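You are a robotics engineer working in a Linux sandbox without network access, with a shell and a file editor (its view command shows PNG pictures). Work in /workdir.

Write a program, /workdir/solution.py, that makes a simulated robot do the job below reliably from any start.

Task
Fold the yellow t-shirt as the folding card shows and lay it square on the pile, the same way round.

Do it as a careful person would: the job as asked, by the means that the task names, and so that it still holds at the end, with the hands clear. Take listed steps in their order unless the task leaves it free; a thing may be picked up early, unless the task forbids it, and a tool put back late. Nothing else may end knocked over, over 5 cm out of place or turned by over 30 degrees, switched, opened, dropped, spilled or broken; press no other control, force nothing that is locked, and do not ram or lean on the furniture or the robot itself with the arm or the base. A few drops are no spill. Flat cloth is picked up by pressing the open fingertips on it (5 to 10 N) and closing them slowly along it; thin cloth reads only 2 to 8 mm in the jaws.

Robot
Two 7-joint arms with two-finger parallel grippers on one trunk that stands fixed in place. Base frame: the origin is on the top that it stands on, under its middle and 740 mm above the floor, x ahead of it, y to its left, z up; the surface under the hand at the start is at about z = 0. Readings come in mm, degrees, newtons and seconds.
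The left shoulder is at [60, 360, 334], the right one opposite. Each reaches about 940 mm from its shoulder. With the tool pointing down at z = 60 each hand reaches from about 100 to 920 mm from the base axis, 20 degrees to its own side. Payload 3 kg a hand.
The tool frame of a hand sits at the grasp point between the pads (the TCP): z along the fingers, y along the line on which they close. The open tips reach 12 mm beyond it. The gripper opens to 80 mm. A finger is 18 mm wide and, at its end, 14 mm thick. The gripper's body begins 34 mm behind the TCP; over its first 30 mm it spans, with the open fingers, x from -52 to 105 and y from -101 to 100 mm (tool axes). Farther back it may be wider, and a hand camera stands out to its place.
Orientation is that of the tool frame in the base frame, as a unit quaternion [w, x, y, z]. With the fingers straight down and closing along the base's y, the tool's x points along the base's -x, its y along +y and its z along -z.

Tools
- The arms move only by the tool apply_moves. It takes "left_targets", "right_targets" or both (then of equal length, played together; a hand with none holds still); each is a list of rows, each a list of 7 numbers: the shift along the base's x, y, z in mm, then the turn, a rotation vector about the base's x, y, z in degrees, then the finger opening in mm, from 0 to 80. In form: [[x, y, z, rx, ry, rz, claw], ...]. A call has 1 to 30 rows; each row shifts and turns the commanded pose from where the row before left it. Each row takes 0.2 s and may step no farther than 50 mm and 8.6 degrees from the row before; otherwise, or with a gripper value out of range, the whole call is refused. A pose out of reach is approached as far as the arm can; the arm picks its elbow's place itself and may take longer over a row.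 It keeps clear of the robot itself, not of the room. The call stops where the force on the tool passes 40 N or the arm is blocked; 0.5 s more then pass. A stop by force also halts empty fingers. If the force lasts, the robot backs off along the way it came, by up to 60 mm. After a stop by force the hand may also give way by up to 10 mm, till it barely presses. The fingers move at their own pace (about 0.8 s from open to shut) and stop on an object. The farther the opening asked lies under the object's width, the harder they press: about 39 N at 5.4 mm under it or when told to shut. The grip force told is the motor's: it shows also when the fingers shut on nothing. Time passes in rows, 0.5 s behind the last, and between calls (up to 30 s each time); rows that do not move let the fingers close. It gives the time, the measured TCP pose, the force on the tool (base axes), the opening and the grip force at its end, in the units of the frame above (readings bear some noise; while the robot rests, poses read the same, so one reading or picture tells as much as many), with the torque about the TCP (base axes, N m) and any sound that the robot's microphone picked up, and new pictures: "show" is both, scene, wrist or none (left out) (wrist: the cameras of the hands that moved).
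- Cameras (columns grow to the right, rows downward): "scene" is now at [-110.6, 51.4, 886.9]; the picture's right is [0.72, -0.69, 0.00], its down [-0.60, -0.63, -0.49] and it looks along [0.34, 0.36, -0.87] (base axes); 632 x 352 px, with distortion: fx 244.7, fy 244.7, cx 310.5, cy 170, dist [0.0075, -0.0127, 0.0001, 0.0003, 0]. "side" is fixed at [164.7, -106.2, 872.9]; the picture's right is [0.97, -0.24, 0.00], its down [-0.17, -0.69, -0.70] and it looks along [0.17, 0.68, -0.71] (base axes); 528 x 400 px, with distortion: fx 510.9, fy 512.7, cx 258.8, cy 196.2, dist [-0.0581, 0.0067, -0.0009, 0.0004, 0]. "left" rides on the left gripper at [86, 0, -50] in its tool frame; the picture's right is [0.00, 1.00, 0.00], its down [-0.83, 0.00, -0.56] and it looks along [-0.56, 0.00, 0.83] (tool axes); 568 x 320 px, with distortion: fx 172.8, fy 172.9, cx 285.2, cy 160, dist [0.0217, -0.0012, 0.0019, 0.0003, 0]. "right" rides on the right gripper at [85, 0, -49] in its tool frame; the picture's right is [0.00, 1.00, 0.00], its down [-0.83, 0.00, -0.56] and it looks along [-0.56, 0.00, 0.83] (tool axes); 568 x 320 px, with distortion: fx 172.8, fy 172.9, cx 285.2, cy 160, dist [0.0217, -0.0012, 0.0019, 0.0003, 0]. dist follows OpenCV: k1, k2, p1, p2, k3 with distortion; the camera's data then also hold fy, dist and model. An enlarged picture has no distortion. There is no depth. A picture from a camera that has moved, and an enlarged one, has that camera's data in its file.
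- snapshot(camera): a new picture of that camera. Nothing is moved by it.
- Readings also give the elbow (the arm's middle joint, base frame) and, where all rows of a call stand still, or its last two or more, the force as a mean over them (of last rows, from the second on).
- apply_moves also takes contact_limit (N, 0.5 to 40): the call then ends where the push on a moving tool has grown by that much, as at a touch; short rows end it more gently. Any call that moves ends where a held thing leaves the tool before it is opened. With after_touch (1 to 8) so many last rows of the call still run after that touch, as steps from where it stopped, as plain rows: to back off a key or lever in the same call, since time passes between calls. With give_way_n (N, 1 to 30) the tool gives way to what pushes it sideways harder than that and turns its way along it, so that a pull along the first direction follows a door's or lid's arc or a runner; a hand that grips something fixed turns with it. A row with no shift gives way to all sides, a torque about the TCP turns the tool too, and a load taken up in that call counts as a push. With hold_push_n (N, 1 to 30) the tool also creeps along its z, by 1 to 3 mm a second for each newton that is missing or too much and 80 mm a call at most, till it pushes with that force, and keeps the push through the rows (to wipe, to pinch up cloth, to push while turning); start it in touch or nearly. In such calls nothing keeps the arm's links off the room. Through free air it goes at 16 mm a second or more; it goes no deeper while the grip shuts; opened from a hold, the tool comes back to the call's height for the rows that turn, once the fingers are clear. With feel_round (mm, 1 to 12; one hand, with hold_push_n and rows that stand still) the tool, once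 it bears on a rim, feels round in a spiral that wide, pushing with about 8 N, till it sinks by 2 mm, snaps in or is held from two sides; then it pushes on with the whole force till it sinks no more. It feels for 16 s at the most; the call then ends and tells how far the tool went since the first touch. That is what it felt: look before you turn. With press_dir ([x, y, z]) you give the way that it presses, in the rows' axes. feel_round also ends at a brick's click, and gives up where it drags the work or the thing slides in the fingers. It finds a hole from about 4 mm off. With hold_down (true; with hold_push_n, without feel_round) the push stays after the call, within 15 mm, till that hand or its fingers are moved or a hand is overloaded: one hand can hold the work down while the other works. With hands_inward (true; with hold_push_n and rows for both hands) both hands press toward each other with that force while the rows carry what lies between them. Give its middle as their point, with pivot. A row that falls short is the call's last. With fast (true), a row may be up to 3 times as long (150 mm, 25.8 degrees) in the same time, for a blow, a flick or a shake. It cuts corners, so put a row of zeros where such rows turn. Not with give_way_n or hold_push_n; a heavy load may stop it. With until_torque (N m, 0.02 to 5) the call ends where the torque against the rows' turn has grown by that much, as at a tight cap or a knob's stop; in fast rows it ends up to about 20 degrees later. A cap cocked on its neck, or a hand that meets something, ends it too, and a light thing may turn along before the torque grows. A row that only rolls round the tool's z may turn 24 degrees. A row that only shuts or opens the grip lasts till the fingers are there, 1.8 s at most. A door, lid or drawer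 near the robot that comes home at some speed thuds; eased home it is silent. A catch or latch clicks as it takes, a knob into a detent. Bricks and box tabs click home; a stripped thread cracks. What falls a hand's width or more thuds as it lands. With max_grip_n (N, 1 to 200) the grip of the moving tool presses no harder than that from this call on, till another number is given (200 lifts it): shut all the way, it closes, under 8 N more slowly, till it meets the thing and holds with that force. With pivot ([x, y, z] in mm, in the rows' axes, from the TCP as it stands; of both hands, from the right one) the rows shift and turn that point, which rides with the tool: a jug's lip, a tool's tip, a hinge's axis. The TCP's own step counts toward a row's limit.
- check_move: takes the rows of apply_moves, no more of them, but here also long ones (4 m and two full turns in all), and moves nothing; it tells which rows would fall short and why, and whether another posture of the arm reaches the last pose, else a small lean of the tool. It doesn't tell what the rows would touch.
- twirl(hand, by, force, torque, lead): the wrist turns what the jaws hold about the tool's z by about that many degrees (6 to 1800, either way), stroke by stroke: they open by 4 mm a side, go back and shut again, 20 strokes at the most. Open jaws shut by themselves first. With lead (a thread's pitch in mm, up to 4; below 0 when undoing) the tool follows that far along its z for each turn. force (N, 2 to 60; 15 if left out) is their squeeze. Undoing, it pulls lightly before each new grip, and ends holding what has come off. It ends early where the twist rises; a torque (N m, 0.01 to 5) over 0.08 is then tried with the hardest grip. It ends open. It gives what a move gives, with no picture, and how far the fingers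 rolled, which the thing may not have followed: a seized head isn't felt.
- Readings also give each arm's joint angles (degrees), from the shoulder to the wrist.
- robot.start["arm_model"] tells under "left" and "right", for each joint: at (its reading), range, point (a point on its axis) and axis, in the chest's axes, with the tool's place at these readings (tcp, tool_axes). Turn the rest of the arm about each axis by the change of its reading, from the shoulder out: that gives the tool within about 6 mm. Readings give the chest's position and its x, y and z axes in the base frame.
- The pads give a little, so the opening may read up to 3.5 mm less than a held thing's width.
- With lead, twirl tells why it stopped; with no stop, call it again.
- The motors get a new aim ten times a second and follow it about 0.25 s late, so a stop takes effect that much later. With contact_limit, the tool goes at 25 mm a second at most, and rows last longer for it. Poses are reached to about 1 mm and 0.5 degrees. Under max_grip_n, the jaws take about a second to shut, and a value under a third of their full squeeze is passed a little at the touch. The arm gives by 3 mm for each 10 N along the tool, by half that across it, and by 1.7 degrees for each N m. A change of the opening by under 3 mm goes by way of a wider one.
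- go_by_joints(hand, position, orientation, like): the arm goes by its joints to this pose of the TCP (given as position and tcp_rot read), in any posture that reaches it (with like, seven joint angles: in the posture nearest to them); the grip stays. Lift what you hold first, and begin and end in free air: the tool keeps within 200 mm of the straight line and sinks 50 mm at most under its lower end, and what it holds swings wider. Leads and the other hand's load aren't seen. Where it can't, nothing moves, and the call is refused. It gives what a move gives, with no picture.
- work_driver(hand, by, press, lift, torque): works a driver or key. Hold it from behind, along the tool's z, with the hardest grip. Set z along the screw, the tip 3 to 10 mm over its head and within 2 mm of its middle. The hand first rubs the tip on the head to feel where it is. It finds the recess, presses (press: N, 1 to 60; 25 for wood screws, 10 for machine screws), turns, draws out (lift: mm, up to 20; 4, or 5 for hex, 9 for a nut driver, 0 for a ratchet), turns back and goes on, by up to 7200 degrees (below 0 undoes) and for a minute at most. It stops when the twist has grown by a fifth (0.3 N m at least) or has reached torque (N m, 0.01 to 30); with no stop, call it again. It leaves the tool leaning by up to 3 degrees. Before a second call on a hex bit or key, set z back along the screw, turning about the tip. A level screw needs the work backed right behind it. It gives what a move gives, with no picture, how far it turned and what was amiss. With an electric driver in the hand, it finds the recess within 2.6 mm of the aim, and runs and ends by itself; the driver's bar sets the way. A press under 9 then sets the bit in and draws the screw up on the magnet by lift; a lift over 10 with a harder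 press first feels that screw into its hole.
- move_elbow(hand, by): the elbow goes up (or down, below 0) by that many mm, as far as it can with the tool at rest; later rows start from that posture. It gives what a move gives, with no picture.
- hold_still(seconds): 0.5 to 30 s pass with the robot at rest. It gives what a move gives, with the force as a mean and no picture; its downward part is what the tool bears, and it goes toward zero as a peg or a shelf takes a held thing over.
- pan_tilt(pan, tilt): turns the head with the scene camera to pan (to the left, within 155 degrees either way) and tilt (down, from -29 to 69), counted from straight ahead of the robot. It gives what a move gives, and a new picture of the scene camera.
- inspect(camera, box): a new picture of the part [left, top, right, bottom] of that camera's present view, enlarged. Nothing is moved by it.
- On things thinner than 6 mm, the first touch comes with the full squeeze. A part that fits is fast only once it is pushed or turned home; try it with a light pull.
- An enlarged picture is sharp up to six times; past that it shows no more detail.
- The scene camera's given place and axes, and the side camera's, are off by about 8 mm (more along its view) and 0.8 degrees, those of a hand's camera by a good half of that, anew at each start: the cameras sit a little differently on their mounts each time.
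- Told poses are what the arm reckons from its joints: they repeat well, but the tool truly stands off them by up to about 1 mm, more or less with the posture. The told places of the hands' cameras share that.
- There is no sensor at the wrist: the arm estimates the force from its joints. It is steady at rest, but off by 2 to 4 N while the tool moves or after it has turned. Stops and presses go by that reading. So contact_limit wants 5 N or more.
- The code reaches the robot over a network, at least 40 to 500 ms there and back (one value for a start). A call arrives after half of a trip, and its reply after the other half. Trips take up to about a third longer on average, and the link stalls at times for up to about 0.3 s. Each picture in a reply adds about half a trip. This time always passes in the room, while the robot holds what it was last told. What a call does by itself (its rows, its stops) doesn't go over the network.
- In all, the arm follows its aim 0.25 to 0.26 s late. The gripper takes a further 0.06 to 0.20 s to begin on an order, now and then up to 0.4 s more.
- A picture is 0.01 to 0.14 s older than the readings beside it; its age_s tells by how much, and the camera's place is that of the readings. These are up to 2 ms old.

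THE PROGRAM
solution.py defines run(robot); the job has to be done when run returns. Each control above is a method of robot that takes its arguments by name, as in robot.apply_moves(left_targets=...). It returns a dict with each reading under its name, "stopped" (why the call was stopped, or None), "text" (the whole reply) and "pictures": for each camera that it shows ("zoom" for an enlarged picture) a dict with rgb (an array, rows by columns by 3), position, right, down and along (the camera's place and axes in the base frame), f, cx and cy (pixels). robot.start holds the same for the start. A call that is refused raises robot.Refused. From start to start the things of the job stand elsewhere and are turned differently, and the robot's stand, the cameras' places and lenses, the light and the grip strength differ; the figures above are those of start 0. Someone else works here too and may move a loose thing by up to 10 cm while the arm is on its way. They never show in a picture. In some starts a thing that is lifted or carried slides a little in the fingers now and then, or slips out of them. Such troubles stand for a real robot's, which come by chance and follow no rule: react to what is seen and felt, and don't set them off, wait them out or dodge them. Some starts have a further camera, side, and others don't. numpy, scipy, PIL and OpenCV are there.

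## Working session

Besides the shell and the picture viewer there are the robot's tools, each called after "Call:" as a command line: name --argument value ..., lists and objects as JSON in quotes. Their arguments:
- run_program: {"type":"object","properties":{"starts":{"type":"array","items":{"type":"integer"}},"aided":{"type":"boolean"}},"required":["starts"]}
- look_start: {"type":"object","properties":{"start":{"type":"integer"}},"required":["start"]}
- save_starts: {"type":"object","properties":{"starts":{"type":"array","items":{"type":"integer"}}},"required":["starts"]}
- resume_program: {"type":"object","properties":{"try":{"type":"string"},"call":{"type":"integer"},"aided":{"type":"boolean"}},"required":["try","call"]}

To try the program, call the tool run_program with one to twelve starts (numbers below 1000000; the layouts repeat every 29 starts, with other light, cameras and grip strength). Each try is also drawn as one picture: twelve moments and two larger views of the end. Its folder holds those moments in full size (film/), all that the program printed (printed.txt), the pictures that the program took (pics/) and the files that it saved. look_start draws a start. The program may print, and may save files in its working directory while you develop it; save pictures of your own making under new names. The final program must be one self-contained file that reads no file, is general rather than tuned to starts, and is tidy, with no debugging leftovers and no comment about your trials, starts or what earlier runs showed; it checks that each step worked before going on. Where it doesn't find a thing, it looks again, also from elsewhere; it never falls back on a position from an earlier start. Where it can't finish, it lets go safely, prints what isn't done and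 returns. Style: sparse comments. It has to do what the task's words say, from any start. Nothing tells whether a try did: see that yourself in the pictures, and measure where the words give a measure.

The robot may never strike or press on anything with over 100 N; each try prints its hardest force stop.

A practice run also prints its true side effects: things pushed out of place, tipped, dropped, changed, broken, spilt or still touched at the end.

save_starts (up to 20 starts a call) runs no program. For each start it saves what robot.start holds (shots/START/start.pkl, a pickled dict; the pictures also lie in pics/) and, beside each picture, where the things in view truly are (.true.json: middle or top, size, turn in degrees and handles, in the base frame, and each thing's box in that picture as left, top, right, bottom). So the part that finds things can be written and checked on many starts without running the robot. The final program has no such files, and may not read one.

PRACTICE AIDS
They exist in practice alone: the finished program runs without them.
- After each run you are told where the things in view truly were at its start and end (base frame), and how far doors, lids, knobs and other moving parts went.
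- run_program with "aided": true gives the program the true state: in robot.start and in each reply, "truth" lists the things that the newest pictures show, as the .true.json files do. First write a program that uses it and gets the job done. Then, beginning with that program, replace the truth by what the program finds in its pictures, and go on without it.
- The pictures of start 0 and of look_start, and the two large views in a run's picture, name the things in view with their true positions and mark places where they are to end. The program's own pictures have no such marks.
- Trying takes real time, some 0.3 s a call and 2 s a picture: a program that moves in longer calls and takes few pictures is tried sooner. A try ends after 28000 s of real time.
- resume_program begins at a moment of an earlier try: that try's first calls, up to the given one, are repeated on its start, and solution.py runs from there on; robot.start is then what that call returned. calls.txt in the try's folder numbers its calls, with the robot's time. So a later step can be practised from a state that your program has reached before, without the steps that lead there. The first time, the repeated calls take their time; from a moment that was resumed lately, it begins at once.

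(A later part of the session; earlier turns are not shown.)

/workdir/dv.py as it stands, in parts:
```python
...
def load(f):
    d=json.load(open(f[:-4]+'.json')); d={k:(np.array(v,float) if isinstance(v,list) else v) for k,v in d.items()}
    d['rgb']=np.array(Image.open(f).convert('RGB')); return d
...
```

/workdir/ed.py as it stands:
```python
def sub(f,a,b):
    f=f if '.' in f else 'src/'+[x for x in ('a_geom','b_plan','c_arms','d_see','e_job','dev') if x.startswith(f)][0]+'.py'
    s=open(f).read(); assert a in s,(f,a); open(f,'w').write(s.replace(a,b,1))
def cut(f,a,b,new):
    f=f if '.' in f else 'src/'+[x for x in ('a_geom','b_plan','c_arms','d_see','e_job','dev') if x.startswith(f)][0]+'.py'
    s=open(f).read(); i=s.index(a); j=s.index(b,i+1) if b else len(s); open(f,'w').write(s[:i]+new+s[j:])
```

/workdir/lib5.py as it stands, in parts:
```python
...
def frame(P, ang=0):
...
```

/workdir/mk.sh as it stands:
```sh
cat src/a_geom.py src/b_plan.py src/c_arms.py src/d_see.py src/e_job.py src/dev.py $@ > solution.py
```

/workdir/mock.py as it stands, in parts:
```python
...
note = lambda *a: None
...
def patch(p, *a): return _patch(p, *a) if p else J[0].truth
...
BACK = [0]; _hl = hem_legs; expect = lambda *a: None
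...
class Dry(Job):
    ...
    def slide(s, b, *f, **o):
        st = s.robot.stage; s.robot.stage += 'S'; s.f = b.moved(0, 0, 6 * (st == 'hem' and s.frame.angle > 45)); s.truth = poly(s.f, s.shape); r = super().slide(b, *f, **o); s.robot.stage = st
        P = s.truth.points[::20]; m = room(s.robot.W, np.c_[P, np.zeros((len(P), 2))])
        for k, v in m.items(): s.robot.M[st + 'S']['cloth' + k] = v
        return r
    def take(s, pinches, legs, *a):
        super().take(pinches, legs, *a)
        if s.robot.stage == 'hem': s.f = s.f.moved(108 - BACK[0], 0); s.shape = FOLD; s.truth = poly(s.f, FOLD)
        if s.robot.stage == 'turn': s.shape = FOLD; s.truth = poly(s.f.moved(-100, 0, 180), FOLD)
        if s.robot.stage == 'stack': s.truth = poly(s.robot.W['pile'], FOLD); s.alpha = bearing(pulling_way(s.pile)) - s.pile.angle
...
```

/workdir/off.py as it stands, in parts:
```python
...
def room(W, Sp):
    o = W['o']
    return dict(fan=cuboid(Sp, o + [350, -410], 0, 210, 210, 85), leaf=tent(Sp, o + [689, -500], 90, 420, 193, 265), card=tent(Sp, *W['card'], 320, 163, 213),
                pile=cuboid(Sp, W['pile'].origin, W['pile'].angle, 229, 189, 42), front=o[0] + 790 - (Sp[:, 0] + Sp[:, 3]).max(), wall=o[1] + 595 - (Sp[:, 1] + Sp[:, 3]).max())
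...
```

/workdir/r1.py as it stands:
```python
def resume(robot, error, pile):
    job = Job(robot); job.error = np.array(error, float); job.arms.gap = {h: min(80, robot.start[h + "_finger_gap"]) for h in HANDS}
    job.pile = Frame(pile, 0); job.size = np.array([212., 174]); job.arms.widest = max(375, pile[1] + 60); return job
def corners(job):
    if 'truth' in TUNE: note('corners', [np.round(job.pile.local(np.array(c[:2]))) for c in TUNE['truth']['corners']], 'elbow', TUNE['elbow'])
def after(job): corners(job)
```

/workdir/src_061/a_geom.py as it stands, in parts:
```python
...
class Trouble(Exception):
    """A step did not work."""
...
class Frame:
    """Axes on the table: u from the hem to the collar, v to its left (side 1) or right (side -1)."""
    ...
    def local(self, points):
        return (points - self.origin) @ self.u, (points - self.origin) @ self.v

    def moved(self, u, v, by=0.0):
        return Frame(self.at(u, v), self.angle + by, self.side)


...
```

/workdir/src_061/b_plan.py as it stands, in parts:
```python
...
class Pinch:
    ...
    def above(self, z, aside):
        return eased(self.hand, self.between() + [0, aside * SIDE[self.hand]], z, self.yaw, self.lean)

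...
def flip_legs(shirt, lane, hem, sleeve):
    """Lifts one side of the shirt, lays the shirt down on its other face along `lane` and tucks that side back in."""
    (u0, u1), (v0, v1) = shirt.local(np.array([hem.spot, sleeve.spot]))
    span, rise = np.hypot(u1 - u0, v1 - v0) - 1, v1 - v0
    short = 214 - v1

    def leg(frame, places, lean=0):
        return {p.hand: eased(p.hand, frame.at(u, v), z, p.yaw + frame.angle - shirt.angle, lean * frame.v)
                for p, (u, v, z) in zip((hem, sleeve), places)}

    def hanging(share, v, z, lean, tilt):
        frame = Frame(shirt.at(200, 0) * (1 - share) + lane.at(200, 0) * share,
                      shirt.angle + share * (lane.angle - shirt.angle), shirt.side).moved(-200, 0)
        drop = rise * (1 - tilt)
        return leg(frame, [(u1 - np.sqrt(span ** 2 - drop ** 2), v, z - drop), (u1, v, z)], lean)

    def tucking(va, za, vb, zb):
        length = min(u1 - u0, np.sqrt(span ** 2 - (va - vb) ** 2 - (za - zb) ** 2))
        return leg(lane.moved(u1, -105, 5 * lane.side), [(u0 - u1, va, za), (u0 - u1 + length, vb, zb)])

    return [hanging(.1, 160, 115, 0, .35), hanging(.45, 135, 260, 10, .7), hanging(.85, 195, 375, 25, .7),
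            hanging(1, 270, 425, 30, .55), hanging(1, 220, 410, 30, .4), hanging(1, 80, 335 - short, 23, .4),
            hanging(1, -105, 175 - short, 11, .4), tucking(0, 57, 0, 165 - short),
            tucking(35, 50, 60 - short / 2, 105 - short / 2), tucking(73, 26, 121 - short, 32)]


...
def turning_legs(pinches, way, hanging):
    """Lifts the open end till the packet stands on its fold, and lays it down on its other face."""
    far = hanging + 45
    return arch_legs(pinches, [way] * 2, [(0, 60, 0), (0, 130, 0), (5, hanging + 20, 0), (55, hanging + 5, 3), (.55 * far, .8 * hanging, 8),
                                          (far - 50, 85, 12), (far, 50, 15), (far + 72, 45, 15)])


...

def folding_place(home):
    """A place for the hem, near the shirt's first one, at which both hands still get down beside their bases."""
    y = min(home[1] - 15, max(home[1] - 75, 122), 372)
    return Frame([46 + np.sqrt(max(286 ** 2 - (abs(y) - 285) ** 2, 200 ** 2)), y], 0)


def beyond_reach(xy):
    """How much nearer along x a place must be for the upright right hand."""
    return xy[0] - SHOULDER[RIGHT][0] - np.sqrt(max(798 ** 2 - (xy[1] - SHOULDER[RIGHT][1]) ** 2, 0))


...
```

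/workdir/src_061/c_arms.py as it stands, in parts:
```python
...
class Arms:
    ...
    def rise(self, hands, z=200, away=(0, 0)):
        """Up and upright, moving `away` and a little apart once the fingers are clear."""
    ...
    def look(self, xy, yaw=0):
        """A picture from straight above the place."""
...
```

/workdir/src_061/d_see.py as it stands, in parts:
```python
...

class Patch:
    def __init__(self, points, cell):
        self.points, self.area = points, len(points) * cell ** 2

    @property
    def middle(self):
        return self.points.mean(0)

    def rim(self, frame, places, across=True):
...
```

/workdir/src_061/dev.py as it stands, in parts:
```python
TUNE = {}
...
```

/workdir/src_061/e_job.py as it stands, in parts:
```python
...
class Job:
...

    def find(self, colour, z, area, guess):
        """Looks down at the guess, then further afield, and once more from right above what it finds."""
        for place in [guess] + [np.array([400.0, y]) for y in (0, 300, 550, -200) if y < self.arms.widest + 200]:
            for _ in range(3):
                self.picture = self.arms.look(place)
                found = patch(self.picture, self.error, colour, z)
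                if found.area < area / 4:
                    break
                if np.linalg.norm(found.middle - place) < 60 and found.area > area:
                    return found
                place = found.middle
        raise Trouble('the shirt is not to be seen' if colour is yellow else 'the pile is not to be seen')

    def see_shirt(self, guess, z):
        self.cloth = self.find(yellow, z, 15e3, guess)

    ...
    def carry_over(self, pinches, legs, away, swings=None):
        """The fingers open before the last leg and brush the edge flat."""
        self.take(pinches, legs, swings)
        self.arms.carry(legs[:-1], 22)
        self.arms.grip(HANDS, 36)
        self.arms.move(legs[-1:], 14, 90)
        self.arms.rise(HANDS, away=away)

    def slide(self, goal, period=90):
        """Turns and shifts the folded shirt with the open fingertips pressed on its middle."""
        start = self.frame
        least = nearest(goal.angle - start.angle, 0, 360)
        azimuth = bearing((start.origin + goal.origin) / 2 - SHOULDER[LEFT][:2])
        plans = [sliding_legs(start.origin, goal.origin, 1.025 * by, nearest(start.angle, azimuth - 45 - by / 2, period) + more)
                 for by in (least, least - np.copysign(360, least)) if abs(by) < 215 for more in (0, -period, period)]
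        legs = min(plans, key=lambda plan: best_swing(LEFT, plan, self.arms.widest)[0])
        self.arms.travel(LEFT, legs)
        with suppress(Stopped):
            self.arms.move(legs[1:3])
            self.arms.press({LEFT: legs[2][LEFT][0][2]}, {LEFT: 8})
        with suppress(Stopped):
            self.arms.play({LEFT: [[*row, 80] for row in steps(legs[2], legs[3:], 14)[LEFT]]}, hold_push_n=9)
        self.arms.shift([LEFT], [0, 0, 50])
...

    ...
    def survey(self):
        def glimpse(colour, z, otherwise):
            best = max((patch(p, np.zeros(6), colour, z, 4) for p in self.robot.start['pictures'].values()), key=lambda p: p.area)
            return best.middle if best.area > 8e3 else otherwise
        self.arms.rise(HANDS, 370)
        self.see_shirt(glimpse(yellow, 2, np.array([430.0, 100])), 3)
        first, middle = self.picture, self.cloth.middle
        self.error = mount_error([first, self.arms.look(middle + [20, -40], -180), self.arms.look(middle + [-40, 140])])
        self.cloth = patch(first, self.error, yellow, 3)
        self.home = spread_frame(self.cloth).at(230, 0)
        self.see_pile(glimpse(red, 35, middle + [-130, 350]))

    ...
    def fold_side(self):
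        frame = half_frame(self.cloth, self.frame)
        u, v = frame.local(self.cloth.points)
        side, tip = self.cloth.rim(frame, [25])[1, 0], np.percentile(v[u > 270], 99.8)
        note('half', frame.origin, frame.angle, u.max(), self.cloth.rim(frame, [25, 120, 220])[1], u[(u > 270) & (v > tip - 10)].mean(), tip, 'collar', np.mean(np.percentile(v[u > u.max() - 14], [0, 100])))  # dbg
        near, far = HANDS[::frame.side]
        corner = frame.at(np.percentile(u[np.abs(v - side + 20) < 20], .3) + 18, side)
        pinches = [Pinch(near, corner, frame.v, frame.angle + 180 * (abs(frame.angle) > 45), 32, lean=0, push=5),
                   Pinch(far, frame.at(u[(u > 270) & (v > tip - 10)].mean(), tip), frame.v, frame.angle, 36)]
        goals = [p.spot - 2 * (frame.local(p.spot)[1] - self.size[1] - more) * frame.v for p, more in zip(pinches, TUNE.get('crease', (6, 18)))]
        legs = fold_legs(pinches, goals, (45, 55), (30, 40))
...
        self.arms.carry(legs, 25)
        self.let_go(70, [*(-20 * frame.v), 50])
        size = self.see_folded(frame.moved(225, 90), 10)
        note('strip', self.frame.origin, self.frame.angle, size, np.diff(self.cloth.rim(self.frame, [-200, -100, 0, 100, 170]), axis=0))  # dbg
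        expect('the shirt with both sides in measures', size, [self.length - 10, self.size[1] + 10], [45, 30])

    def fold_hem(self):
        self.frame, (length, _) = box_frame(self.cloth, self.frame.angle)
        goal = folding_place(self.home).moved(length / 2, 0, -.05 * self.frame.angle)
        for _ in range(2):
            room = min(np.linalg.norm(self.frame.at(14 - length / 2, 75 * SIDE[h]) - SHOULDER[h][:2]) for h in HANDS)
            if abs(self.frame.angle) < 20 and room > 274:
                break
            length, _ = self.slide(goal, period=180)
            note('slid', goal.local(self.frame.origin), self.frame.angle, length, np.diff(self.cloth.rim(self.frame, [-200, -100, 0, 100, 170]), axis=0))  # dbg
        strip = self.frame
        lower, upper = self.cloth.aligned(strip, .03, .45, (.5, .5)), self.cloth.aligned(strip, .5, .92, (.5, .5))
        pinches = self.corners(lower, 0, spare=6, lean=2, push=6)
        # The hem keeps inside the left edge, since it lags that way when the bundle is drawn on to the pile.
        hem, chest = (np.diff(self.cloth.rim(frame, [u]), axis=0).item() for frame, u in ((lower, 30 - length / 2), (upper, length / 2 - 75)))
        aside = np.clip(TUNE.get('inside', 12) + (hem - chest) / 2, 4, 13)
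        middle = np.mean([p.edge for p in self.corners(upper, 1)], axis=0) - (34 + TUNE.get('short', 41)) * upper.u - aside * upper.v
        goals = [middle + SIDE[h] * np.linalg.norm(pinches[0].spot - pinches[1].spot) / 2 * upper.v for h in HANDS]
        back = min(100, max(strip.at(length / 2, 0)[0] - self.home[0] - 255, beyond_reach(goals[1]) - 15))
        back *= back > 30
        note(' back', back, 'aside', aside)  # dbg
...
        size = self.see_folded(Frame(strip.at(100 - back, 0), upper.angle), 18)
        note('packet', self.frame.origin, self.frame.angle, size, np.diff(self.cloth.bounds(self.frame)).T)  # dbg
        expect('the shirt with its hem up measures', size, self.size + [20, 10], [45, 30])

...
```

```bash
cd /workdir; cat > e21.py <<'E'
from ed import *
cut('b', "def folding_place", "def beyond_reach", '''def folding_place(home):
    """A place for the hem at which both hands get down beside their bases, and the collar keeps to the shirt's first room."""
    y = min(home[1] - 15, max(home[1] - 75, 122), 372)
    x = 46 + np.sqrt(max(286 ** 2 - (abs(y) - 285) ** 2, 200 ** 2))
    over = np.clip(x - home[0] + 104, 0, 30)
    return Frame([x - over, y + 1.5 * over], -over / 3)


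''')
sub('b', "tucking(73, 26, 121 - short, 32)", "tucking(73, 26, 115 - short, 32)")
sub('b', "(far - 50, 85, 12), (far, 50, 15), (far + 72, 45, 15)])", "(far - 50, 85, 12), (far, 46, 15), (far + 85, TUNE.get('zb', 35), 15)])")
sub('e', "        goals = [p.spot - 2 * (frame.local(p.spot)[1] - self.size[1] - more) * frame.v for p, more in zip(pinches, TUNE.get('crease', (6, 18)))]\n",
"""        creases = self.size[1] + 3, np.clip(2 * collar, self.size[1] + 7, self.size[1] + 16)
        goals = [p.spot - 2 * (frame.local(p.spot)[1] - crease) * frame.v for p, crease in zip(pinches, creases)]
""")
sub('e', "        note('half',", "        collar = np.percentile(v[u > u.max() - 14], [0, 100]).mean()\n        note('half',")
sub('e', "np.mean(np.percentile(v[u > u.max() - 14], [0, 100])))", "collar)")
sub('e', "        self.arms.rise(HANDS, away=away)", "        self.arms.gap.update(dict.fromkeys(HANDS, 50))\n        self.arms.rise(HANDS, away=away)")
sub('e', "1.025 * by,", "by + np.clip(.75 * by, -4.5, 4.5),")
sub('e', "-.05 * self.frame.angle", "-.025 * self.frame.angle")
cut('e', "    def find(self", "    def see_shirt", '''    def sightings(self, colour, z, guess):
        """Places worth a look: the guess, then what the wide views show from here and from elsewhere."""
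        yield guess
        for y in (100, 300, -150, 100):
            pictures = [self.robot.snapshot(camera=camera)['pictures'][camera] for camera in self.robot.start['pictures']]
            yield glimpse(pictures, colour, z, np.array([400.0, y]))

    def find(self, colour, z, area, guess):
        """The patch of that colour, seen from right above."""
        for place in self.sightings(colour, z, guess):
            for _ in range(3):
                self.picture = self.arms.look([place[0], min(place[1], self.pile.origin[1] + 40 if self.pile else 900)])
                found = patch(self.picture, self.error, colour, z)
                if found.area < area / 4:
                    break
                if np.linalg.norm(found.middle - place) < 60 and found.area > area:
                    return found
                place = found.middle
        raise Trouble('the shirt is not to be seen' if colour is yellow else 'the pile is not to be seen')

''')
cut('e', "        def glimpse(colour", "        self.arms.rise(HANDS, 370)", "        pictures = self.robot.start['pictures'].values()\n")
sub('e', "glimpse(yellow, 2,", "glimpse(pictures, yellow, 2,"); sub('e', "glimpse(red, 35,", "glimpse(pictures, red, 35,")
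sub('d', "class Patch:", '''def glimpse(pictures, colour, z, otherwise):
    """Roughly where wide pictures show that colour."""
    best = max((patch(picture, np.zeros(6), colour, z, 4) for picture in pictures), key=lambda found: found.area)
    return best.middle if best.area > 8e3 else otherwise


class Patch:''')
sub('mock.py', "s.f = b.moved(0, 0, 6 * (st == 'hem' and s.frame.angle > 45))", "s.f = b.moved(0, 0, 3 * (st == 'hem' and s.frame.angle > 45))")
sub('mock.py', "s.f.moved(108 - BACK[0], 0)", "s.f.moved(100 - BACK[0], 0)")
E
python e21.py; sh mk.sh r1.py; (echo 0 7 1 8 3 27 | xargs -n1 -P2 python mock.py); cat m8.py
```

```text
0 [  0. 450.] a 132 back 100 {'turnr': 9, 'stackl': 9} side rjointJ=-9 rjoint=-9 | hem lreach=-13 | turn rbase=-2 | stackS ljoint=10
7 [-50. 450.] a 132 back 63 {'turnr': 9, 'stackl': 9} flip rfan=11 | side rjointJ=-36 rleaf=8 rjoint=-36 | hemS clothfront=11 | hem arms=5 lfront=-6 rleaf=-29 | turn rfan=10 rleaf=11
8 [0. 0.] a 100 back 0 {'stackl': 9} 
1 [  0. 300.] a 106 back 63 {'stackl': 9} flip arms=8 | side lleaf=0 rfan=2 | turn rleaf=11
3 [   0. -100.] a 96 back 0 {'stackl': 9} flip lwallJ=-0 lpole=-7 rcard=3 | side lwallJ=13 lpile=11 rcard=13 | hem arms=9 lfront=7 rfront=7
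27 [  0. 200.] a 137 back 0 {'stackl': 9} flip rfan=13 | side lleaf=-10 rfan=2 | hem arms=9 lfront=2 rleaf=5 rfront=2 | turn lfrontJ=11 rleaf=-3 lfront=11
exec(open('mock.py').read().split("if __name__")[0])
n = int(sys.argv[1]); key = sys.argv[2]; r = Mock(n); j = Dry(r)
_c = Mock.check
def check(s, hands, kind):
    _c(s, hands, kind)
    if s.stage == sys.argv[3] and RIGHT in hands:
        Sp = spheres(RIGHT, s.q[RIGHT]); d = [room(s.W, x[None])[key] for x in Sp]
        if min(d) < 12: print(kind, chain(RIGHT, s.q[RIGHT])[0], np.round(chain(RIGHT, s.q[RIGHT])[1][:, 2] * 57), int(np.argmin(d)), Sp[np.argmin(d)], round(min(d)))
Mock.check = check
j.survey(); j.flip(); j.fold_side(); j.fold_hem(); j.turn_over()
```

```bash
cd /workdir; python m8.py 7 leaf hem | cut -c1-150; python m8.py 27 leaf turn | cut -c1-150 | head -8; python - <<'E'
import json,glob
for t in json.load(open(glob.glob('/workdir/shots/7/pics/*right.true.json')[0]))['things']:
    if t['name']=='leaflet': print(t)
E
```

```text
 [565. 268.  50.] [-10.  14. -54.] 18 [562. 177.  92.  27.] -5
 [565. 268.  50.] [-10.  14. -54.] 18 [562. 177.  92.  27.] -5
 [565. 268.  50.] [-10.  14. -54.] 18 [562. 177.  92.  27.] -5
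 [576. 266.  49.] [ -8.  16. -54.] 18 [572. 174.  88.  27.] -13
 [587. 264.  48.] [ -6.  18. -54.] 18 [581. 171.  84.  27.] -16
 [598. 262.  46.] [ -4.  19. -53.] 10 [615. 187. 253.  52.] -19
 [609. 260.  45.] [ -3.  21. -53.] 10 [620. 179. 249.  52.] -29
 [606. 256.  70.] [ -1.  16. -55.] 18 [596. 165. 109.  27.] -22
 [603. 253.  95.] [  2.  10. -56.] 18 [591. 166. 142.  27.] -20
 [600. 250. 120.] [  4.   4. -57.] 18 [586. 168. 175.  27.] -6
 [556. 203. 226.] [  0.   0. -57.] 13 [628. 194. 290.  30.] 12
 [664.   4. 200.] [ -5.   0. -57.] 18 [669. -74. 262.  27.] -3
 [664.  14. 166.] [ -5.   0. -57.] 18 [669. -64. 228.  27.] 0
 [664.  24. 132.] [ -5.   0. -57.] 18 [669. -54. 194.  27.] 9
{'name': 'leaflet', 'centre': [639.0, -50.0, 133.0], 'size': [420.0, 193.0, 265.0], 'yaw': -90.0, 'tilt': 0, 'foot_top_z': [0.0, 265.0], 'box': [-14, 57, 375, 328]}
```

```bash
cd /workdir && ls && wc -l src/*.py && cat src/b_plan.py
```

```text
b1.py
co.py
dv.py
e1.py
e10.py
e11.py
e12.py
e13.py
e14.py
e15.py
e16.py
e17.py
e18.py
e19.py
e2.py
e20.py
e21.py
e3.py
e4.py
e5.py
e6.py
e7.py
e8.py
e9.py
ed.py
h1.py
h2.py
h3.py
h4.py
ids.py
k1.py
k2.py
kin.py
l2.sh
l3.sh
lay.py
lg.sh
lib0.py
lib1.py
lib2.py
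lib3.py
lib4.py
lib5.py
lid.py
lv.sh
m2.py
m3.py
m4.py
m5.py
m6.py
m7.py
m8.py
m9.py
mk.sh
mkids.py
mock.py
o1.py
o2.py
o3.py
o4.py
off.py
p1.py
p2.py
pics
pv.py
q.sh
r1.py
rb.py
rs.py
runs
sh.py
shots
solution.py
src
src_037
src_044
src_052
src_058
src_061
st.py
start0
summ.py
t1.py
t2.py
t3.py
t4.py
v1.py
v6.py
v7.py
v8.sh
va.py
ve.py
vs.py
vv.py
vz.py
x1.py
x2.py
x3.py
x4.py
  171 src/a_geom.py
  160 src/b_plan.py
  153 src/c_arms.py
  135 src/d_see.py
   16 src/dev.py
  251 src/e_job.py
  886 total


# ---------------------------------------------------------------- plans

class Pinch:
    """A place to pinch: `edge` lies on the rim of the cloth and `out` points away from the cloth there.

    The hand leans so that the outer finger gets under the rim while the inner one stands on the cloth."""

    def __init__(self, hand, edge, out, yaw, depth=34, spare=4, height=16, lean=3, push=8):
        self.hand, self.edge, self.out, self.depth, self.height, self.push = hand, edge, out, depth, height, push
        self.gap, self.lean, self.yaw = depth + spare, -lean * out, nearest(bearing(out) - 90, yaw, 180)

    @property
    def spot(self):
        return self.edge - self.depth * self.out

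    def between(self, inward=0.0):
        return self.spot + self.out * self.gap / 2 * (1 - inward)

    def above(self, z, aside):
        return eased(self.hand, self.between() + [0, aside * SIDE[self.hand]], z, self.yaw, self.lean)

    def down(self, inward=0.0):
        return eased(self.hand, self.between(inward), self.height, self.yaw, self.lean, about=self.out)


def approach(pinches):
    legs = [{p.hand: p.above(z, aside) for p in pinches} for z, aside in ((200, 40 * (len(pinches) - 1)), (65, 0))]
    return legs + [{p.hand: p.down(inward) for p in pinches} for inward in (0, 1)]


def flip_legs(shirt, lane, hem, sleeve):
    """Lifts one side of the shirt, lays the shirt down on its other face along `lane` and tucks that side back in."""
    (u0, u1), (v0, v1) = shirt.local(np.array([hem.spot, sleeve.spot]))
    span, rise = np.hypot(u1 - u0, v1 - v0) - 1, v1 - v0
    short = 214 - v1

    def leg(frame, places, lean=0):
        return {p.hand: eased(p.hand, frame.at(u, v), z, p.yaw + frame.angle - shirt.angle, lean * frame.v)
                for p, (u, v, z) in zip((hem, sleeve), places)}

    def hanging(share, v, z, lean, tilt):
        frame = Frame(shirt.at(200, 0) * (1 - share) + lane.at(200, 0) * share,
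                      shirt.angle + share * (lane.angle - shirt.angle), shirt.side).moved(-200, 0)
        drop = rise * (1 - tilt)
        return leg(frame, [(u1 - np.sqrt(span ** 2 - drop ** 2), v, z - drop), (u1, v, z)], lean)

    def tucking(va, za, vb, zb):
        length = min(u1 - u0, np.sqrt(span ** 2 - (va - vb) ** 2 - (za - zb) ** 2))
        return leg(lane.moved(u1, -105, 5 * lane.side), [(u0 - u1, va, za), (u0 - u1 + length, vb, zb)])

    return [hanging(.1, 160, 115, 0, .35), hanging(.45, 135, 260, 10, .7), hanging(.85, 195, 375, 25, .7),
            hanging(1, 270, 425, 30, .55), hanging(1, 220, 410, 30, .4), hanging(1, 80, 335 - short, 23, .4),
            hanging(1, -105, 175 - short, 11, .4), tucking(0, 57, 0, 165 - short),
            tucking(35, 50, 60 - short / 2, 105 - short / 2), tucking(73, 26, 115 - short, 32)]


def fold_legs(pinches, goals, heights, leans):
    """Carries each pinch in a low arch to its goal, with the fingers trailing."""
    legs = []
    for s in (.1, .25, .4, .5, .6, .75, .88, 1):
        legs.append({})
        for p, goal, height, lean in zip(pinches, goals, heights, leans):
            way = goal - p.spot
            z = 18 + (height - 18) * s + .7 * np.linalg.norm(way) * min(s, 1 - s)
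            legs[-1][p.hand] = eased(p.hand, p.spot + s * way, z, p.yaw, -unit(way) * lean * np.clip((s - .15) / .6, 0, 1))
    return legs


def arch_legs(pinches, ways, arch):
    """Carries two pinches side by side through stations of (distance along their ways, height, trailing lean)."""
    legs = []
    for i, (far, z, lean) in enumerate(arch):
        legs.append({})
        for p, way in zip(pinches, ways):
            apart = SIDE[p.hand] * heading(nearest(bearing(way) + 90, 90, 180)) * min(7, 3 * i + 1)
            legs[-1][p.hand] = eased(p.hand, p.spot + far * way, z, p.yaw, -lean * unit(way) - apart)
    return legs


def hem_legs(pinches, goals, back, slack):
    """Draws the shirt `back` along the table by its hem, and carries the hem over to the goals."""
    far = np.mean([np.linalg.norm(goal - p.spot) for p, goal in zip(pinches, goals)])
    room = np.interp(back, [70, 100], [1, .3])
    rising = [(back, 40, 0), ((back - slack) / 2, 65, 0), (16 - slack, 110, 0), (70 - slack, 122, 2)] if back else [(12, 55, 0), (70, 115, 2)]
    arch = [(.47 * far, .5 * far, 5), (far - 100, 125, 9), (far - 50, 88, 13), (far, 50, 15), (far + 30 + 15 * room, 45, 15)]
    return arch_legs(pinches, [(goal - p.spot) / far for p, goal in zip(pinches, goals)],
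                     [(along - back, z, lean * room) for along, z, lean in rising + arch])


def turning_legs(pinches, way, hanging):
    """Lifts the open end till the packet stands on its fold, and lays it down on its other face."""
    far = hanging + 45
    return arch_legs(pinches, [way] * 2, [(0, 60, 0), (0, 130, 0), (5, hanging + 20, 0), (55, hanging + 5, 3), (.55 * far, .8 * hanging, 8),
                                          (far - 50, 85, 12), (far, 46, 15), (far + 85, TUNE.get('zb', 35), 15)])


def sliding_legs(start, goal, by, yaw):
    pressed = [pose(start + share * (goal - start), 24, yaw + share * by) for share in np.linspace(0, 1, 7)]
    return [{LEFT: station} for station in [eased(LEFT, start, 200, yaw), pose(start, 70, yaw)] + pressed]


def flipping_lane(shirt):
    """Where the shirt is turned over: about where it lies, but within the reach of both arms."""
    x, y = shirt.at(230, 0)
    if y > 370:
        return Frame([x - 18, y + 10], 87, shirt.side).moved(-225, 0)
    if shirt.side > 0:
        return Frame([x + 32, y + 5], 3, shirt.side).moved(-225, 0)
    levels = [0, 100, 200, 300]
    middle = [x + np.interp(y, levels, [28, 46, 40, 46]), y + np.interp(y, levels, [10, -10, -25, -45])]
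    return Frame(middle, 2, shirt.side).moved(-225, 0)


def folding_place(home):
    """A place for the hem at which both hands get down beside their bases, and the collar keeps to the shirt's first room."""
    y = min(home[1] - 15, max(home[1] - 75, 122), 372)
    x = 46 + np.sqrt(max(286 ** 2 - (abs(y) - 285) ** 2, 200 ** 2))
    over = np.clip(x - home[0] + 104, 0, 30)
    return Frame([x - over, y + 1.5 * over], -over / 3)


def beyond_reach(xy):
    """How much nearer along x a place must be for the upright right hand."""
    return xy[0] - SHOULDER[RIGHT][0] - np.sqrt(max(798 ** 2 - (xy[1] - SHOULDER[RIGHT][1]) ** 2, 0))


def pulling_way(pile):
    """The direction in which the bundle is drawn on to the pile: from the front right, but clear of the left arm's base."""
    for angle in np.arange(np.clip(pile.angle + 140, 0, np.interp(pile.origin[0], [270, 420], [132, 112])), 90, -2):
        if np.linalg.norm(pile.origin + 85 * heading(angle) - SHOULDER[LEFT][:2]) > 225 or pile.origin[1] > SHOULDER[LEFT][1]:
            return heading(angle)
    return heading(90)


def rim_along(frame, size, way):
    """Distance from the middle of a box to its rim in that direction."""
    return np.min(size / 2 / np.maximum(np.abs([way @ frame.u, way @ frame.v]), 1e-6))


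def leading_pinch(bundle, size, angle):
    """Pinch through all layers at the rim that leads, `angle` from the collar's direction."""
    angle -= np.interp(angle, [118, 130], [11, 7])
    way = heading(bundle.angle + angle)
    corner = np.clip((angle - 112) / 25, 0, 1)
    out = heading(bundle.angle + 90 + corner * (angle - 90))
    depth = 48 + 2 * corner
    spot = bundle.origin + way * (rim_along(bundle, size, way) - depth / (way @ out))
    return Pinch(LEFT, spot + depth * out, out, bundle.angle, depth, spare=8, height=22, lean=9, push=12)


def drawing_legs(bundle, pile, size, pinch, way):
    """Draws the bundle over the edge of the pile, with its leading part lifted."""
    goal = pile.at(*bundle.local(pinch.spot))
    goal += (4 + 14 * way @ pile.u) * pile.u + np.interp(-way @ pile.u, [0, .5], [9, 15]) * pile.v
    yaw = pinch.yaw + nearest(pile.angle - bundle.angle, 0, 360)
    rim = pile.origin - way * rim_along(pile, size, way)
    stations = [(pinch.spot + 10 * way, 70), (rim + 10 * way, 130), (goal - 115 * way, 145), (goal - 40 * way, 110), (goal, 72)]
    return [{LEFT: eased(LEFT, xy, z, yaw if i else pinch.yaw)} for i, (xy, z) in enumerate(stations)]
```

```bash
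cd /workdir && cat src/e_job.py
```

```text
# ---------------------------------------------------------------- the job

def expect(what, found, wanted, within):
    if np.any(np.abs(np.subtract(found, wanted)) > within):
        raise Trouble(f'{what}: {np.round(found)} mm, where {np.round(wanted)} were expected')


class Job:
    def __init__(self, robot):
        self.robot, self.arms = robot, Arms(robot)
        self.error = np.zeros(6)
        self.picture = self.cloth = self.frame = self.home = self.length = self.pile = self.size = None

    def sightings(self, colour, z, guess):
        """Places worth a look: the guess, then what the wide views show from here and from elsewhere."""
        yield guess
        for y in (100, 300, -150, 100):
            pictures = [self.robot.snapshot(camera=camera)['pictures'][camera] for camera in self.robot.start['pictures']]
            yield glimpse(pictures, colour, z, np.array([400.0, y]))

    def find(self, colour, z, area, guess):
        """The patch of that colour, seen from right above."""
        for place in self.sightings(colour, z, guess):
            for _ in range(3):
                self.picture = self.arms.look([place[0], min(place[1], self.pile.origin[1] + 40 if self.pile else 900)])
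                found = patch(self.picture, self.error, colour, z)
                if found.area < area / 4:
                    break
                if np.linalg.norm(found.middle - place) < 60 and found.area > area:
                    return found
                place = found.middle
        raise Trouble('the shirt is not to be seen' if colour is yellow else 'the pile is not to be seen')

    def see_shirt(self, guess, z):
        self.cloth = self.find(yellow, z, 15e3, guess)

    def see_folded(self, guess, z):
        """Finds the folded shirt near the frame `guess` and gives its length and width."""
        self.see_shirt(guess.origin, z)
        self.frame, size = box_frame(self.cloth, guess.angle)
        return size

    def see_pile(self, guess):
        self.pile, self.size = pile_frame(self.find(red, 35, 25e3, guess))
        self.arms.widest = max(375, self.pile.origin[1] + 60)
        note('pile', self.pile.origin, self.pile.angle, self.size)  # dbg

    def take(self, pinches, legs, swings=None):
        for p in sorted(pinches, key=lambda p: p.hand):
            self.arms.travel(p.hand, approach(pinches) + legs, (swings or {}).get(p.hand))
        self.arms.pinch(pinches)

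    def let_go(self, gap, way):
        self.arms.grip(HANDS, gap)
        self.arms.shift(HANDS, way, 25)
        self.arms.rise(HANDS, away=(30, 0))

    def carry_over(self, pinches, legs, away, swings=None):
        """The fingers open before the last leg and brush the edge flat."""
        self.take(pinches, legs, swings)
        self.arms.carry(legs[:-1], 22)
        self.arms.grip(HANDS, 36)
        self.arms.move(legs[-1:], 14, 90)
        self.arms.gap.update(dict.fromkeys(HANDS, 50))
        self.arms.rise(HANDS, away=away)

    def slide(self, goal, period=90):
        """Turns and shifts the folded shirt with the open fingertips pressed on its middle."""
        start = self.frame
        least = nearest(goal.angle - start.angle, 0, 360)
        azimuth = bearing((start.origin + goal.origin) / 2 - SHOULDER[LEFT][:2])
        plans = [sliding_legs(start.origin, goal.origin, by + np.clip(.75 * by, -4.5, 4.5), nearest(start.angle, azimuth - 45 - by / 2, period) + more)
                 for by in (least, least - np.copysign(360, least)) if abs(by) < 215 for more in (0, -period, period)]
        legs = min(plans, key=lambda plan: best_swing(LEFT, plan, self.arms.widest)[0])
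        self.arms.travel(LEFT, legs)
        with suppress(Stopped):
            self.arms.move(legs[1:3])
            self.arms.press({LEFT: legs[2][LEFT][0][2]}, {LEFT: 8})
        with suppress(Stopped):
            self.arms.play({LEFT: [[*row, 80] for row in steps(legs[2], legs[3:], 14)[LEFT]]}, hold_push_n=9)
        self.arms.shift([LEFT], [0, 0, 50])
        return self.see_folded(goal, 15)

    def corners(self, frame, end, shift=0, **manner):
        """Pinches at the corners of the hem (end 0) or of the shoulders (end 1), moved to the right by `shift`."""
        way = frame.u * (2 * end - 1)
        sides = self.cloth.rim(frame, [self.cloth.bounds(frame)[0, end] - (2 * end - 1) * 45])[:, 0]
        places = sides.mean() - shift + max(np.ptp(sides) / 2 - 21, 72) * np.array([1, -1])
        rims = self.cloth.rim(frame, places, across=False)[end]
        return [Pinch(h, frame.at(u, v), way, frame.angle - 90 * SIDE[h], **manner) for h, u, v in zip(HANDS, rims, places)]

    def survey(self):
        pictures = self.robot.start['pictures'].values()
        self.arms.rise(HANDS, 370)
        self.see_shirt(glimpse(pictures, yellow, 2, np.array([430.0, 100])), 3)
        first, middle = self.picture, self.cloth.middle
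        self.error = mount_error([first, self.arms.look(middle + [20, -40], -180), self.arms.look(middle + [-40, 140])])
        self.cloth = patch(first, self.error, yellow, 3)
        self.home = spread_frame(self.cloth).at(230, 0)
        self.see_pile(glimpse(pictures, red, 35, middle + [-130, 350]))

    def flip(self):
        shirt = spread_frame(self.cloth)
        (_, self.length), (other, span) = self.cloth.bounds(shirt)
        expect('the two sleeves reach out by', [span, -other], (span - other) / 2, 20)
        lane = flipping_lane(shirt)
        near, far = HANDS[::shirt.side]
        across = abs(lane.angle) > 45
        up = 25 if across else np.interp(np.linalg.norm(shirt.at(18, 150) - SHOULDER[near][:2]), [265, 285], [30, 18])
        side, = self.cloth.rim(shirt, [up + 10])[1]
        top, = self.cloth.rim(shirt, [.79 * span], across=False)[1]
        note('spread', shirt.origin, shirt.angle, self.length, span, side, top, self.cloth.area)  # dbg
        hem = Pinch(near, shirt.at(up, side), shirt.v, 180 * across, lean=0, push=5)
        sleeve = Pinch(far, shirt.at(top, .79 * span), unit(shirt.u + .85 * shirt.v), 0)
        legs = flip_legs(shirt, lane, hem, sleeve)
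        self.take([hem, sleeve], legs)
        self.arms.carry(legs[:4], 35)
        self.arms.carry(legs[4:], 25)
        self.let_go(50, [*(5 * lane.v), 70])
        self.see_shirt(lane.at(225, 0), 4)
        self.frame = half_frame(self.cloth, lane)
        expect('the shirt with one side in measures', self.cloth.bounds(self.frame)[:, 1], [self.length, span + self.size[1] / 2], 45)

    def fold_side(self):
        frame = half_frame(self.cloth, self.frame)
        u, v = frame.local(self.cloth.points)
        side, tip = self.cloth.rim(frame, [25])[1, 0], np.percentile(v[u > 270], 99.8)
        collar = np.percentile(v[u > u.max() - 14], [0, 100]).mean()
        note('half', frame.origin, frame.angle, u.max(), self.cloth.rim(frame, [25, 120, 220])[1], u[(u > 270) & (v > tip - 10)].mean(), tip, 'collar', collar)  # dbg
        near, far = HANDS[::frame.side]
        corner = frame.at(np.percentile(u[np.abs(v - side + 20) < 20], .3) + 18, side)
        pinches = [Pinch(near, corner, frame.v, frame.angle + 180 * (abs(frame.angle) > 45), 32, lean=0, push=5),
                   Pinch(far, frame.at(u[(u > 270) & (v > tip - 10)].mean(), tip), frame.v, frame.angle, 36)]
        creases = self.size[1] + 3, np.clip(2 * collar, self.size[1] + 7, self.size[1] + 16)
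        goals = [p.spot - 2 * (frame.local(p.spot)[1] - crease) * frame.v for p, crease in zip(pinches, creases)]
        legs = fold_legs(pinches, goals, (45, 55), (30, 40))
        self.take(pinches, legs, {far: 40} if abs(frame.angle) < 45 else None)
        self.arms.carry(legs, 25)
        self.let_go(70, [*(-20 * frame.v), 50])
        size = self.see_folded(frame.moved(225, 90), 10)
        note('strip', self.frame.origin, self.frame.angle, size, np.diff(self.cloth.rim(self.frame, [-200, -100, 0, 100, 170]), axis=0))  # dbg
        expect('the shirt with both sides in measures', size, [self.length - 10, self.size[1] + 10], [45, 30])

    def fold_hem(self):
        self.frame, (length, _) = box_frame(self.cloth, self.frame.angle)
        goal = folding_place(self.home).moved(length / 2, 0, -.025 * self.frame.angle)
        for _ in range(2):
            room = min(np.linalg.norm(self.frame.at(14 - length / 2, 75 * SIDE[h]) - SHOULDER[h][:2]) for h in HANDS)
            if abs(self.frame.angle) < 20 and room > 274:
                break
            length, _ = self.slide(goal, period=180)
            note('slid', goal.local(self.frame.origin), self.frame.angle, length, np.diff(self.cloth.rim(self.frame, [-200, -100, 0, 100, 170]), axis=0))  # dbg
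        strip = self.frame
        lower, upper = self.cloth.aligned(strip, .03, .45, (.5, .5)), self.cloth.aligned(strip, .5, .92, (.5, .5))
        pinches = self.corners(lower, 0, spare=6, lean=2, push=6)
        # The hem keeps inside the left edge, since it lags that way when the bundle is drawn on to the pile.
        hem, chest = (np.diff(self.cloth.rim(frame, [u]), axis=0).item() for frame, u in ((lower, 30 - length / 2), (upper, length / 2 - 75)))
        aside = np.clip(TUNE.get('inside', 12) + (hem - chest) / 2, 4, 13)
        middle = np.mean([p.edge for p in self.corners(upper, 1)], axis=0) - (34 + TUNE.get('short', 41)) * upper.u - aside * upper.v
        goals = [middle + SIDE[h] * np.linalg.norm(pinches[0].spot - pinches[1].spot) / 2 * upper.v for h in HANDS]
        back = min(100, max(strip.at(length / 2, 0)[0] - self.home[0] - 255, beyond_reach(goals[1]) - 15))
        back *= back > 30
        note(' back', back, 'aside', aside)  # dbg
        self.carry_over(pinches, hem_legs(pinches, goals, back, self.length - 8 - length), -30 * strip.u, {LEFT: -60} if back else None)
        size = self.see_folded(Frame(strip.at(100 - back, 0), upper.angle), 18)
        note('packet', self.frame.origin, self.frame.angle, size, np.diff(self.cloth.bounds(self.frame)).T)  # dbg
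        expect('the shirt with its hem up measures', size, self.size + [20, 10], [45, 30])

    def turn_over(self):
        self.frame, (length, _) = box_frame(self.cloth, self.frame.angle)
        if beyond_reach(self.frame.at(length / 2 - 40, -75)) > 15:
            length, _ = self.slide(Frame(self.frame.origin - [beyond_reach(self.frame.origin + [length / 2 - 40, -75]), 0], 0))
            note('nearer', self.frame.origin, self.frame.angle, length)  # dbg
        packet = self.frame
        pinches = self.corners(packet, 1, 6, depth=np.clip(length - 160, 62, TUNE.get('deep', 71)), spare=8, height=22, lean=5, push=10)
        hanging = length / 2 + np.mean([packet.local(p.spot)[0] for p in pinches])
        self.carry_over(pinches, turning_legs(pinches, -packet.u, hanging), 60 * packet.u)
        size = self.see_folded(packet.moved(-100, 0, 180), 18)
        note('bundle', self.frame.origin, self.frame.angle, size, np.diff(self.cloth.bounds(self.frame)).T)  # dbg
        expect('the turned shirt measures', size, self.size + [5, 10], [45, 30])

    def stack(self):
        self.frame, size = box_frame(self.cloth, self.frame.angle)
        self.see_pile(self.pile.origin)
        pile, way = self.pile, pulling_way(self.pile)
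        ready = Frame(pile.origin - way * (2 * rim_along(pile, self.size, way) + 122), pile.angle)
        for _ in range(3):
            if abs(nearest(self.frame.angle - ready.angle, 0, 360)) < 5 and np.linalg.norm(self.frame.origin - ready.origin) < 30:
                break
            size = self.slide(ready)
            note('ready', ready.local(self.frame.origin), self.frame.angle - ready.angle, size, np.diff(self.cloth.bounds(self.frame)).T, 'alpha', bearing(way) - pile.angle)  # dbg
        pinch = leading_pinch(self.frame, size, bearing(way) - pile.angle)
        legs = drawing_legs(self.frame, pile, self.size, pinch, way)
        self.take([pinch], legs)
        self.arms.carry(legs, 18)
        place, axes = self.arms.pose(LEFT)
        self.arms.move([{LEFT: (np.r_[place[:2], 64], axes)}], 10)
        self.arms.gap[LEFT] = 50
        self.arms.play({LEFT: [[*(pinch.out * 6), 0, 0, 0, 0, gap] for gap in (22, 36, 50)] + [[0] * 6 + [50]] * 2})
        self.arms.shift([LEFT], [0, 0, 40], 25)
        self.arms.rise([LEFT], away=(100, -60))
        if TUNE.get('look'): size = self.see_folded(pile, 58); note('placed', pile.local(self.frame.origin), self.frame.angle - pile.angle, size, self.cloth.bounds(pile))  # dbg
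        self.smooth(place[:2], bearing(pinch.out))
        size = self.see_folded(pile, 58)
        note('after', pile.local(self.frame.origin), self.frame.angle - pile.angle, size, self.cloth.bounds(pile))  # dbg
        expect("the edges stand off the pile's by", self.cloth.bounds(pile) * [-1, 1] - self.size[:, None] / 2, 0, 25)

    def smooth(self, xy, angle):
        """Presses the fingertips on the top of the pile and spreads them across `angle`."""
        z, gap = TUNE.get('smooth', (63, 30))
        plans = [[{LEFT: eased(LEFT, xy + [50, -40], 200, yaw)}, {LEFT: eased(LEFT, xy, 115, yaw)},
                  {LEFT: eased(LEFT, xy, z, yaw, about=heading(angle + 90))}] for yaw in (angle, angle + 180)]
        legs = min(plans, key=lambda plan: best_swing(LEFT, plan, self.arms.widest)[0])
        self.arms.travel(LEFT, legs)
        self.arms.grip([LEFT], gap)
        self.arms.move(legs[1:], 20)
        self.arms.gap[LEFT] = 80
        self.arms.play({LEFT: [[0] * 6 + [g] for g in np.linspace(gap, 80, 6)[1:]]})
        self.arms.move(legs[1::-1])

    def attempt(self, step):
        """Tries a step again, after a new look, as long as a lost hold leaves the shirt as it was."""
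        for left in (2, 1, 0):
            try:
                return step()
            except NoHold:
                note('!! again')  # dbg
                before = self.cloth
                self.arms.release()
                self.see_shirt(before.middle, 10)
                if not left or abs(self.cloth.area / before.area - 1) > .12:
                    raise


def run(robot):
    job = Job(robot)
    setup(job)  # dbg
    steps_left = [(job.survey, 'find the shirt and the pile'), (job.flip, 'turn it face down and fold one side in'),
                  (job.fold_side, 'fold the other side in'), (job.fold_hem, 'fold the hem up'),
                  (job.turn_over, 'turn it over'), (job.stack, 'lay it square on the pile')]
    try:
        while steps_left:
            job.attempt(steps_left[0][0])
            steps_left.pop(0)
        after(job)  # dbg
    except (Trouble, robot.Refused) as trouble:
        job.arms.release()
        print(f'Not done: {"; ".join(name for _, name in steps_left)} ({trouble})')
        note('TROUBLE', trouble)  # dbg
```

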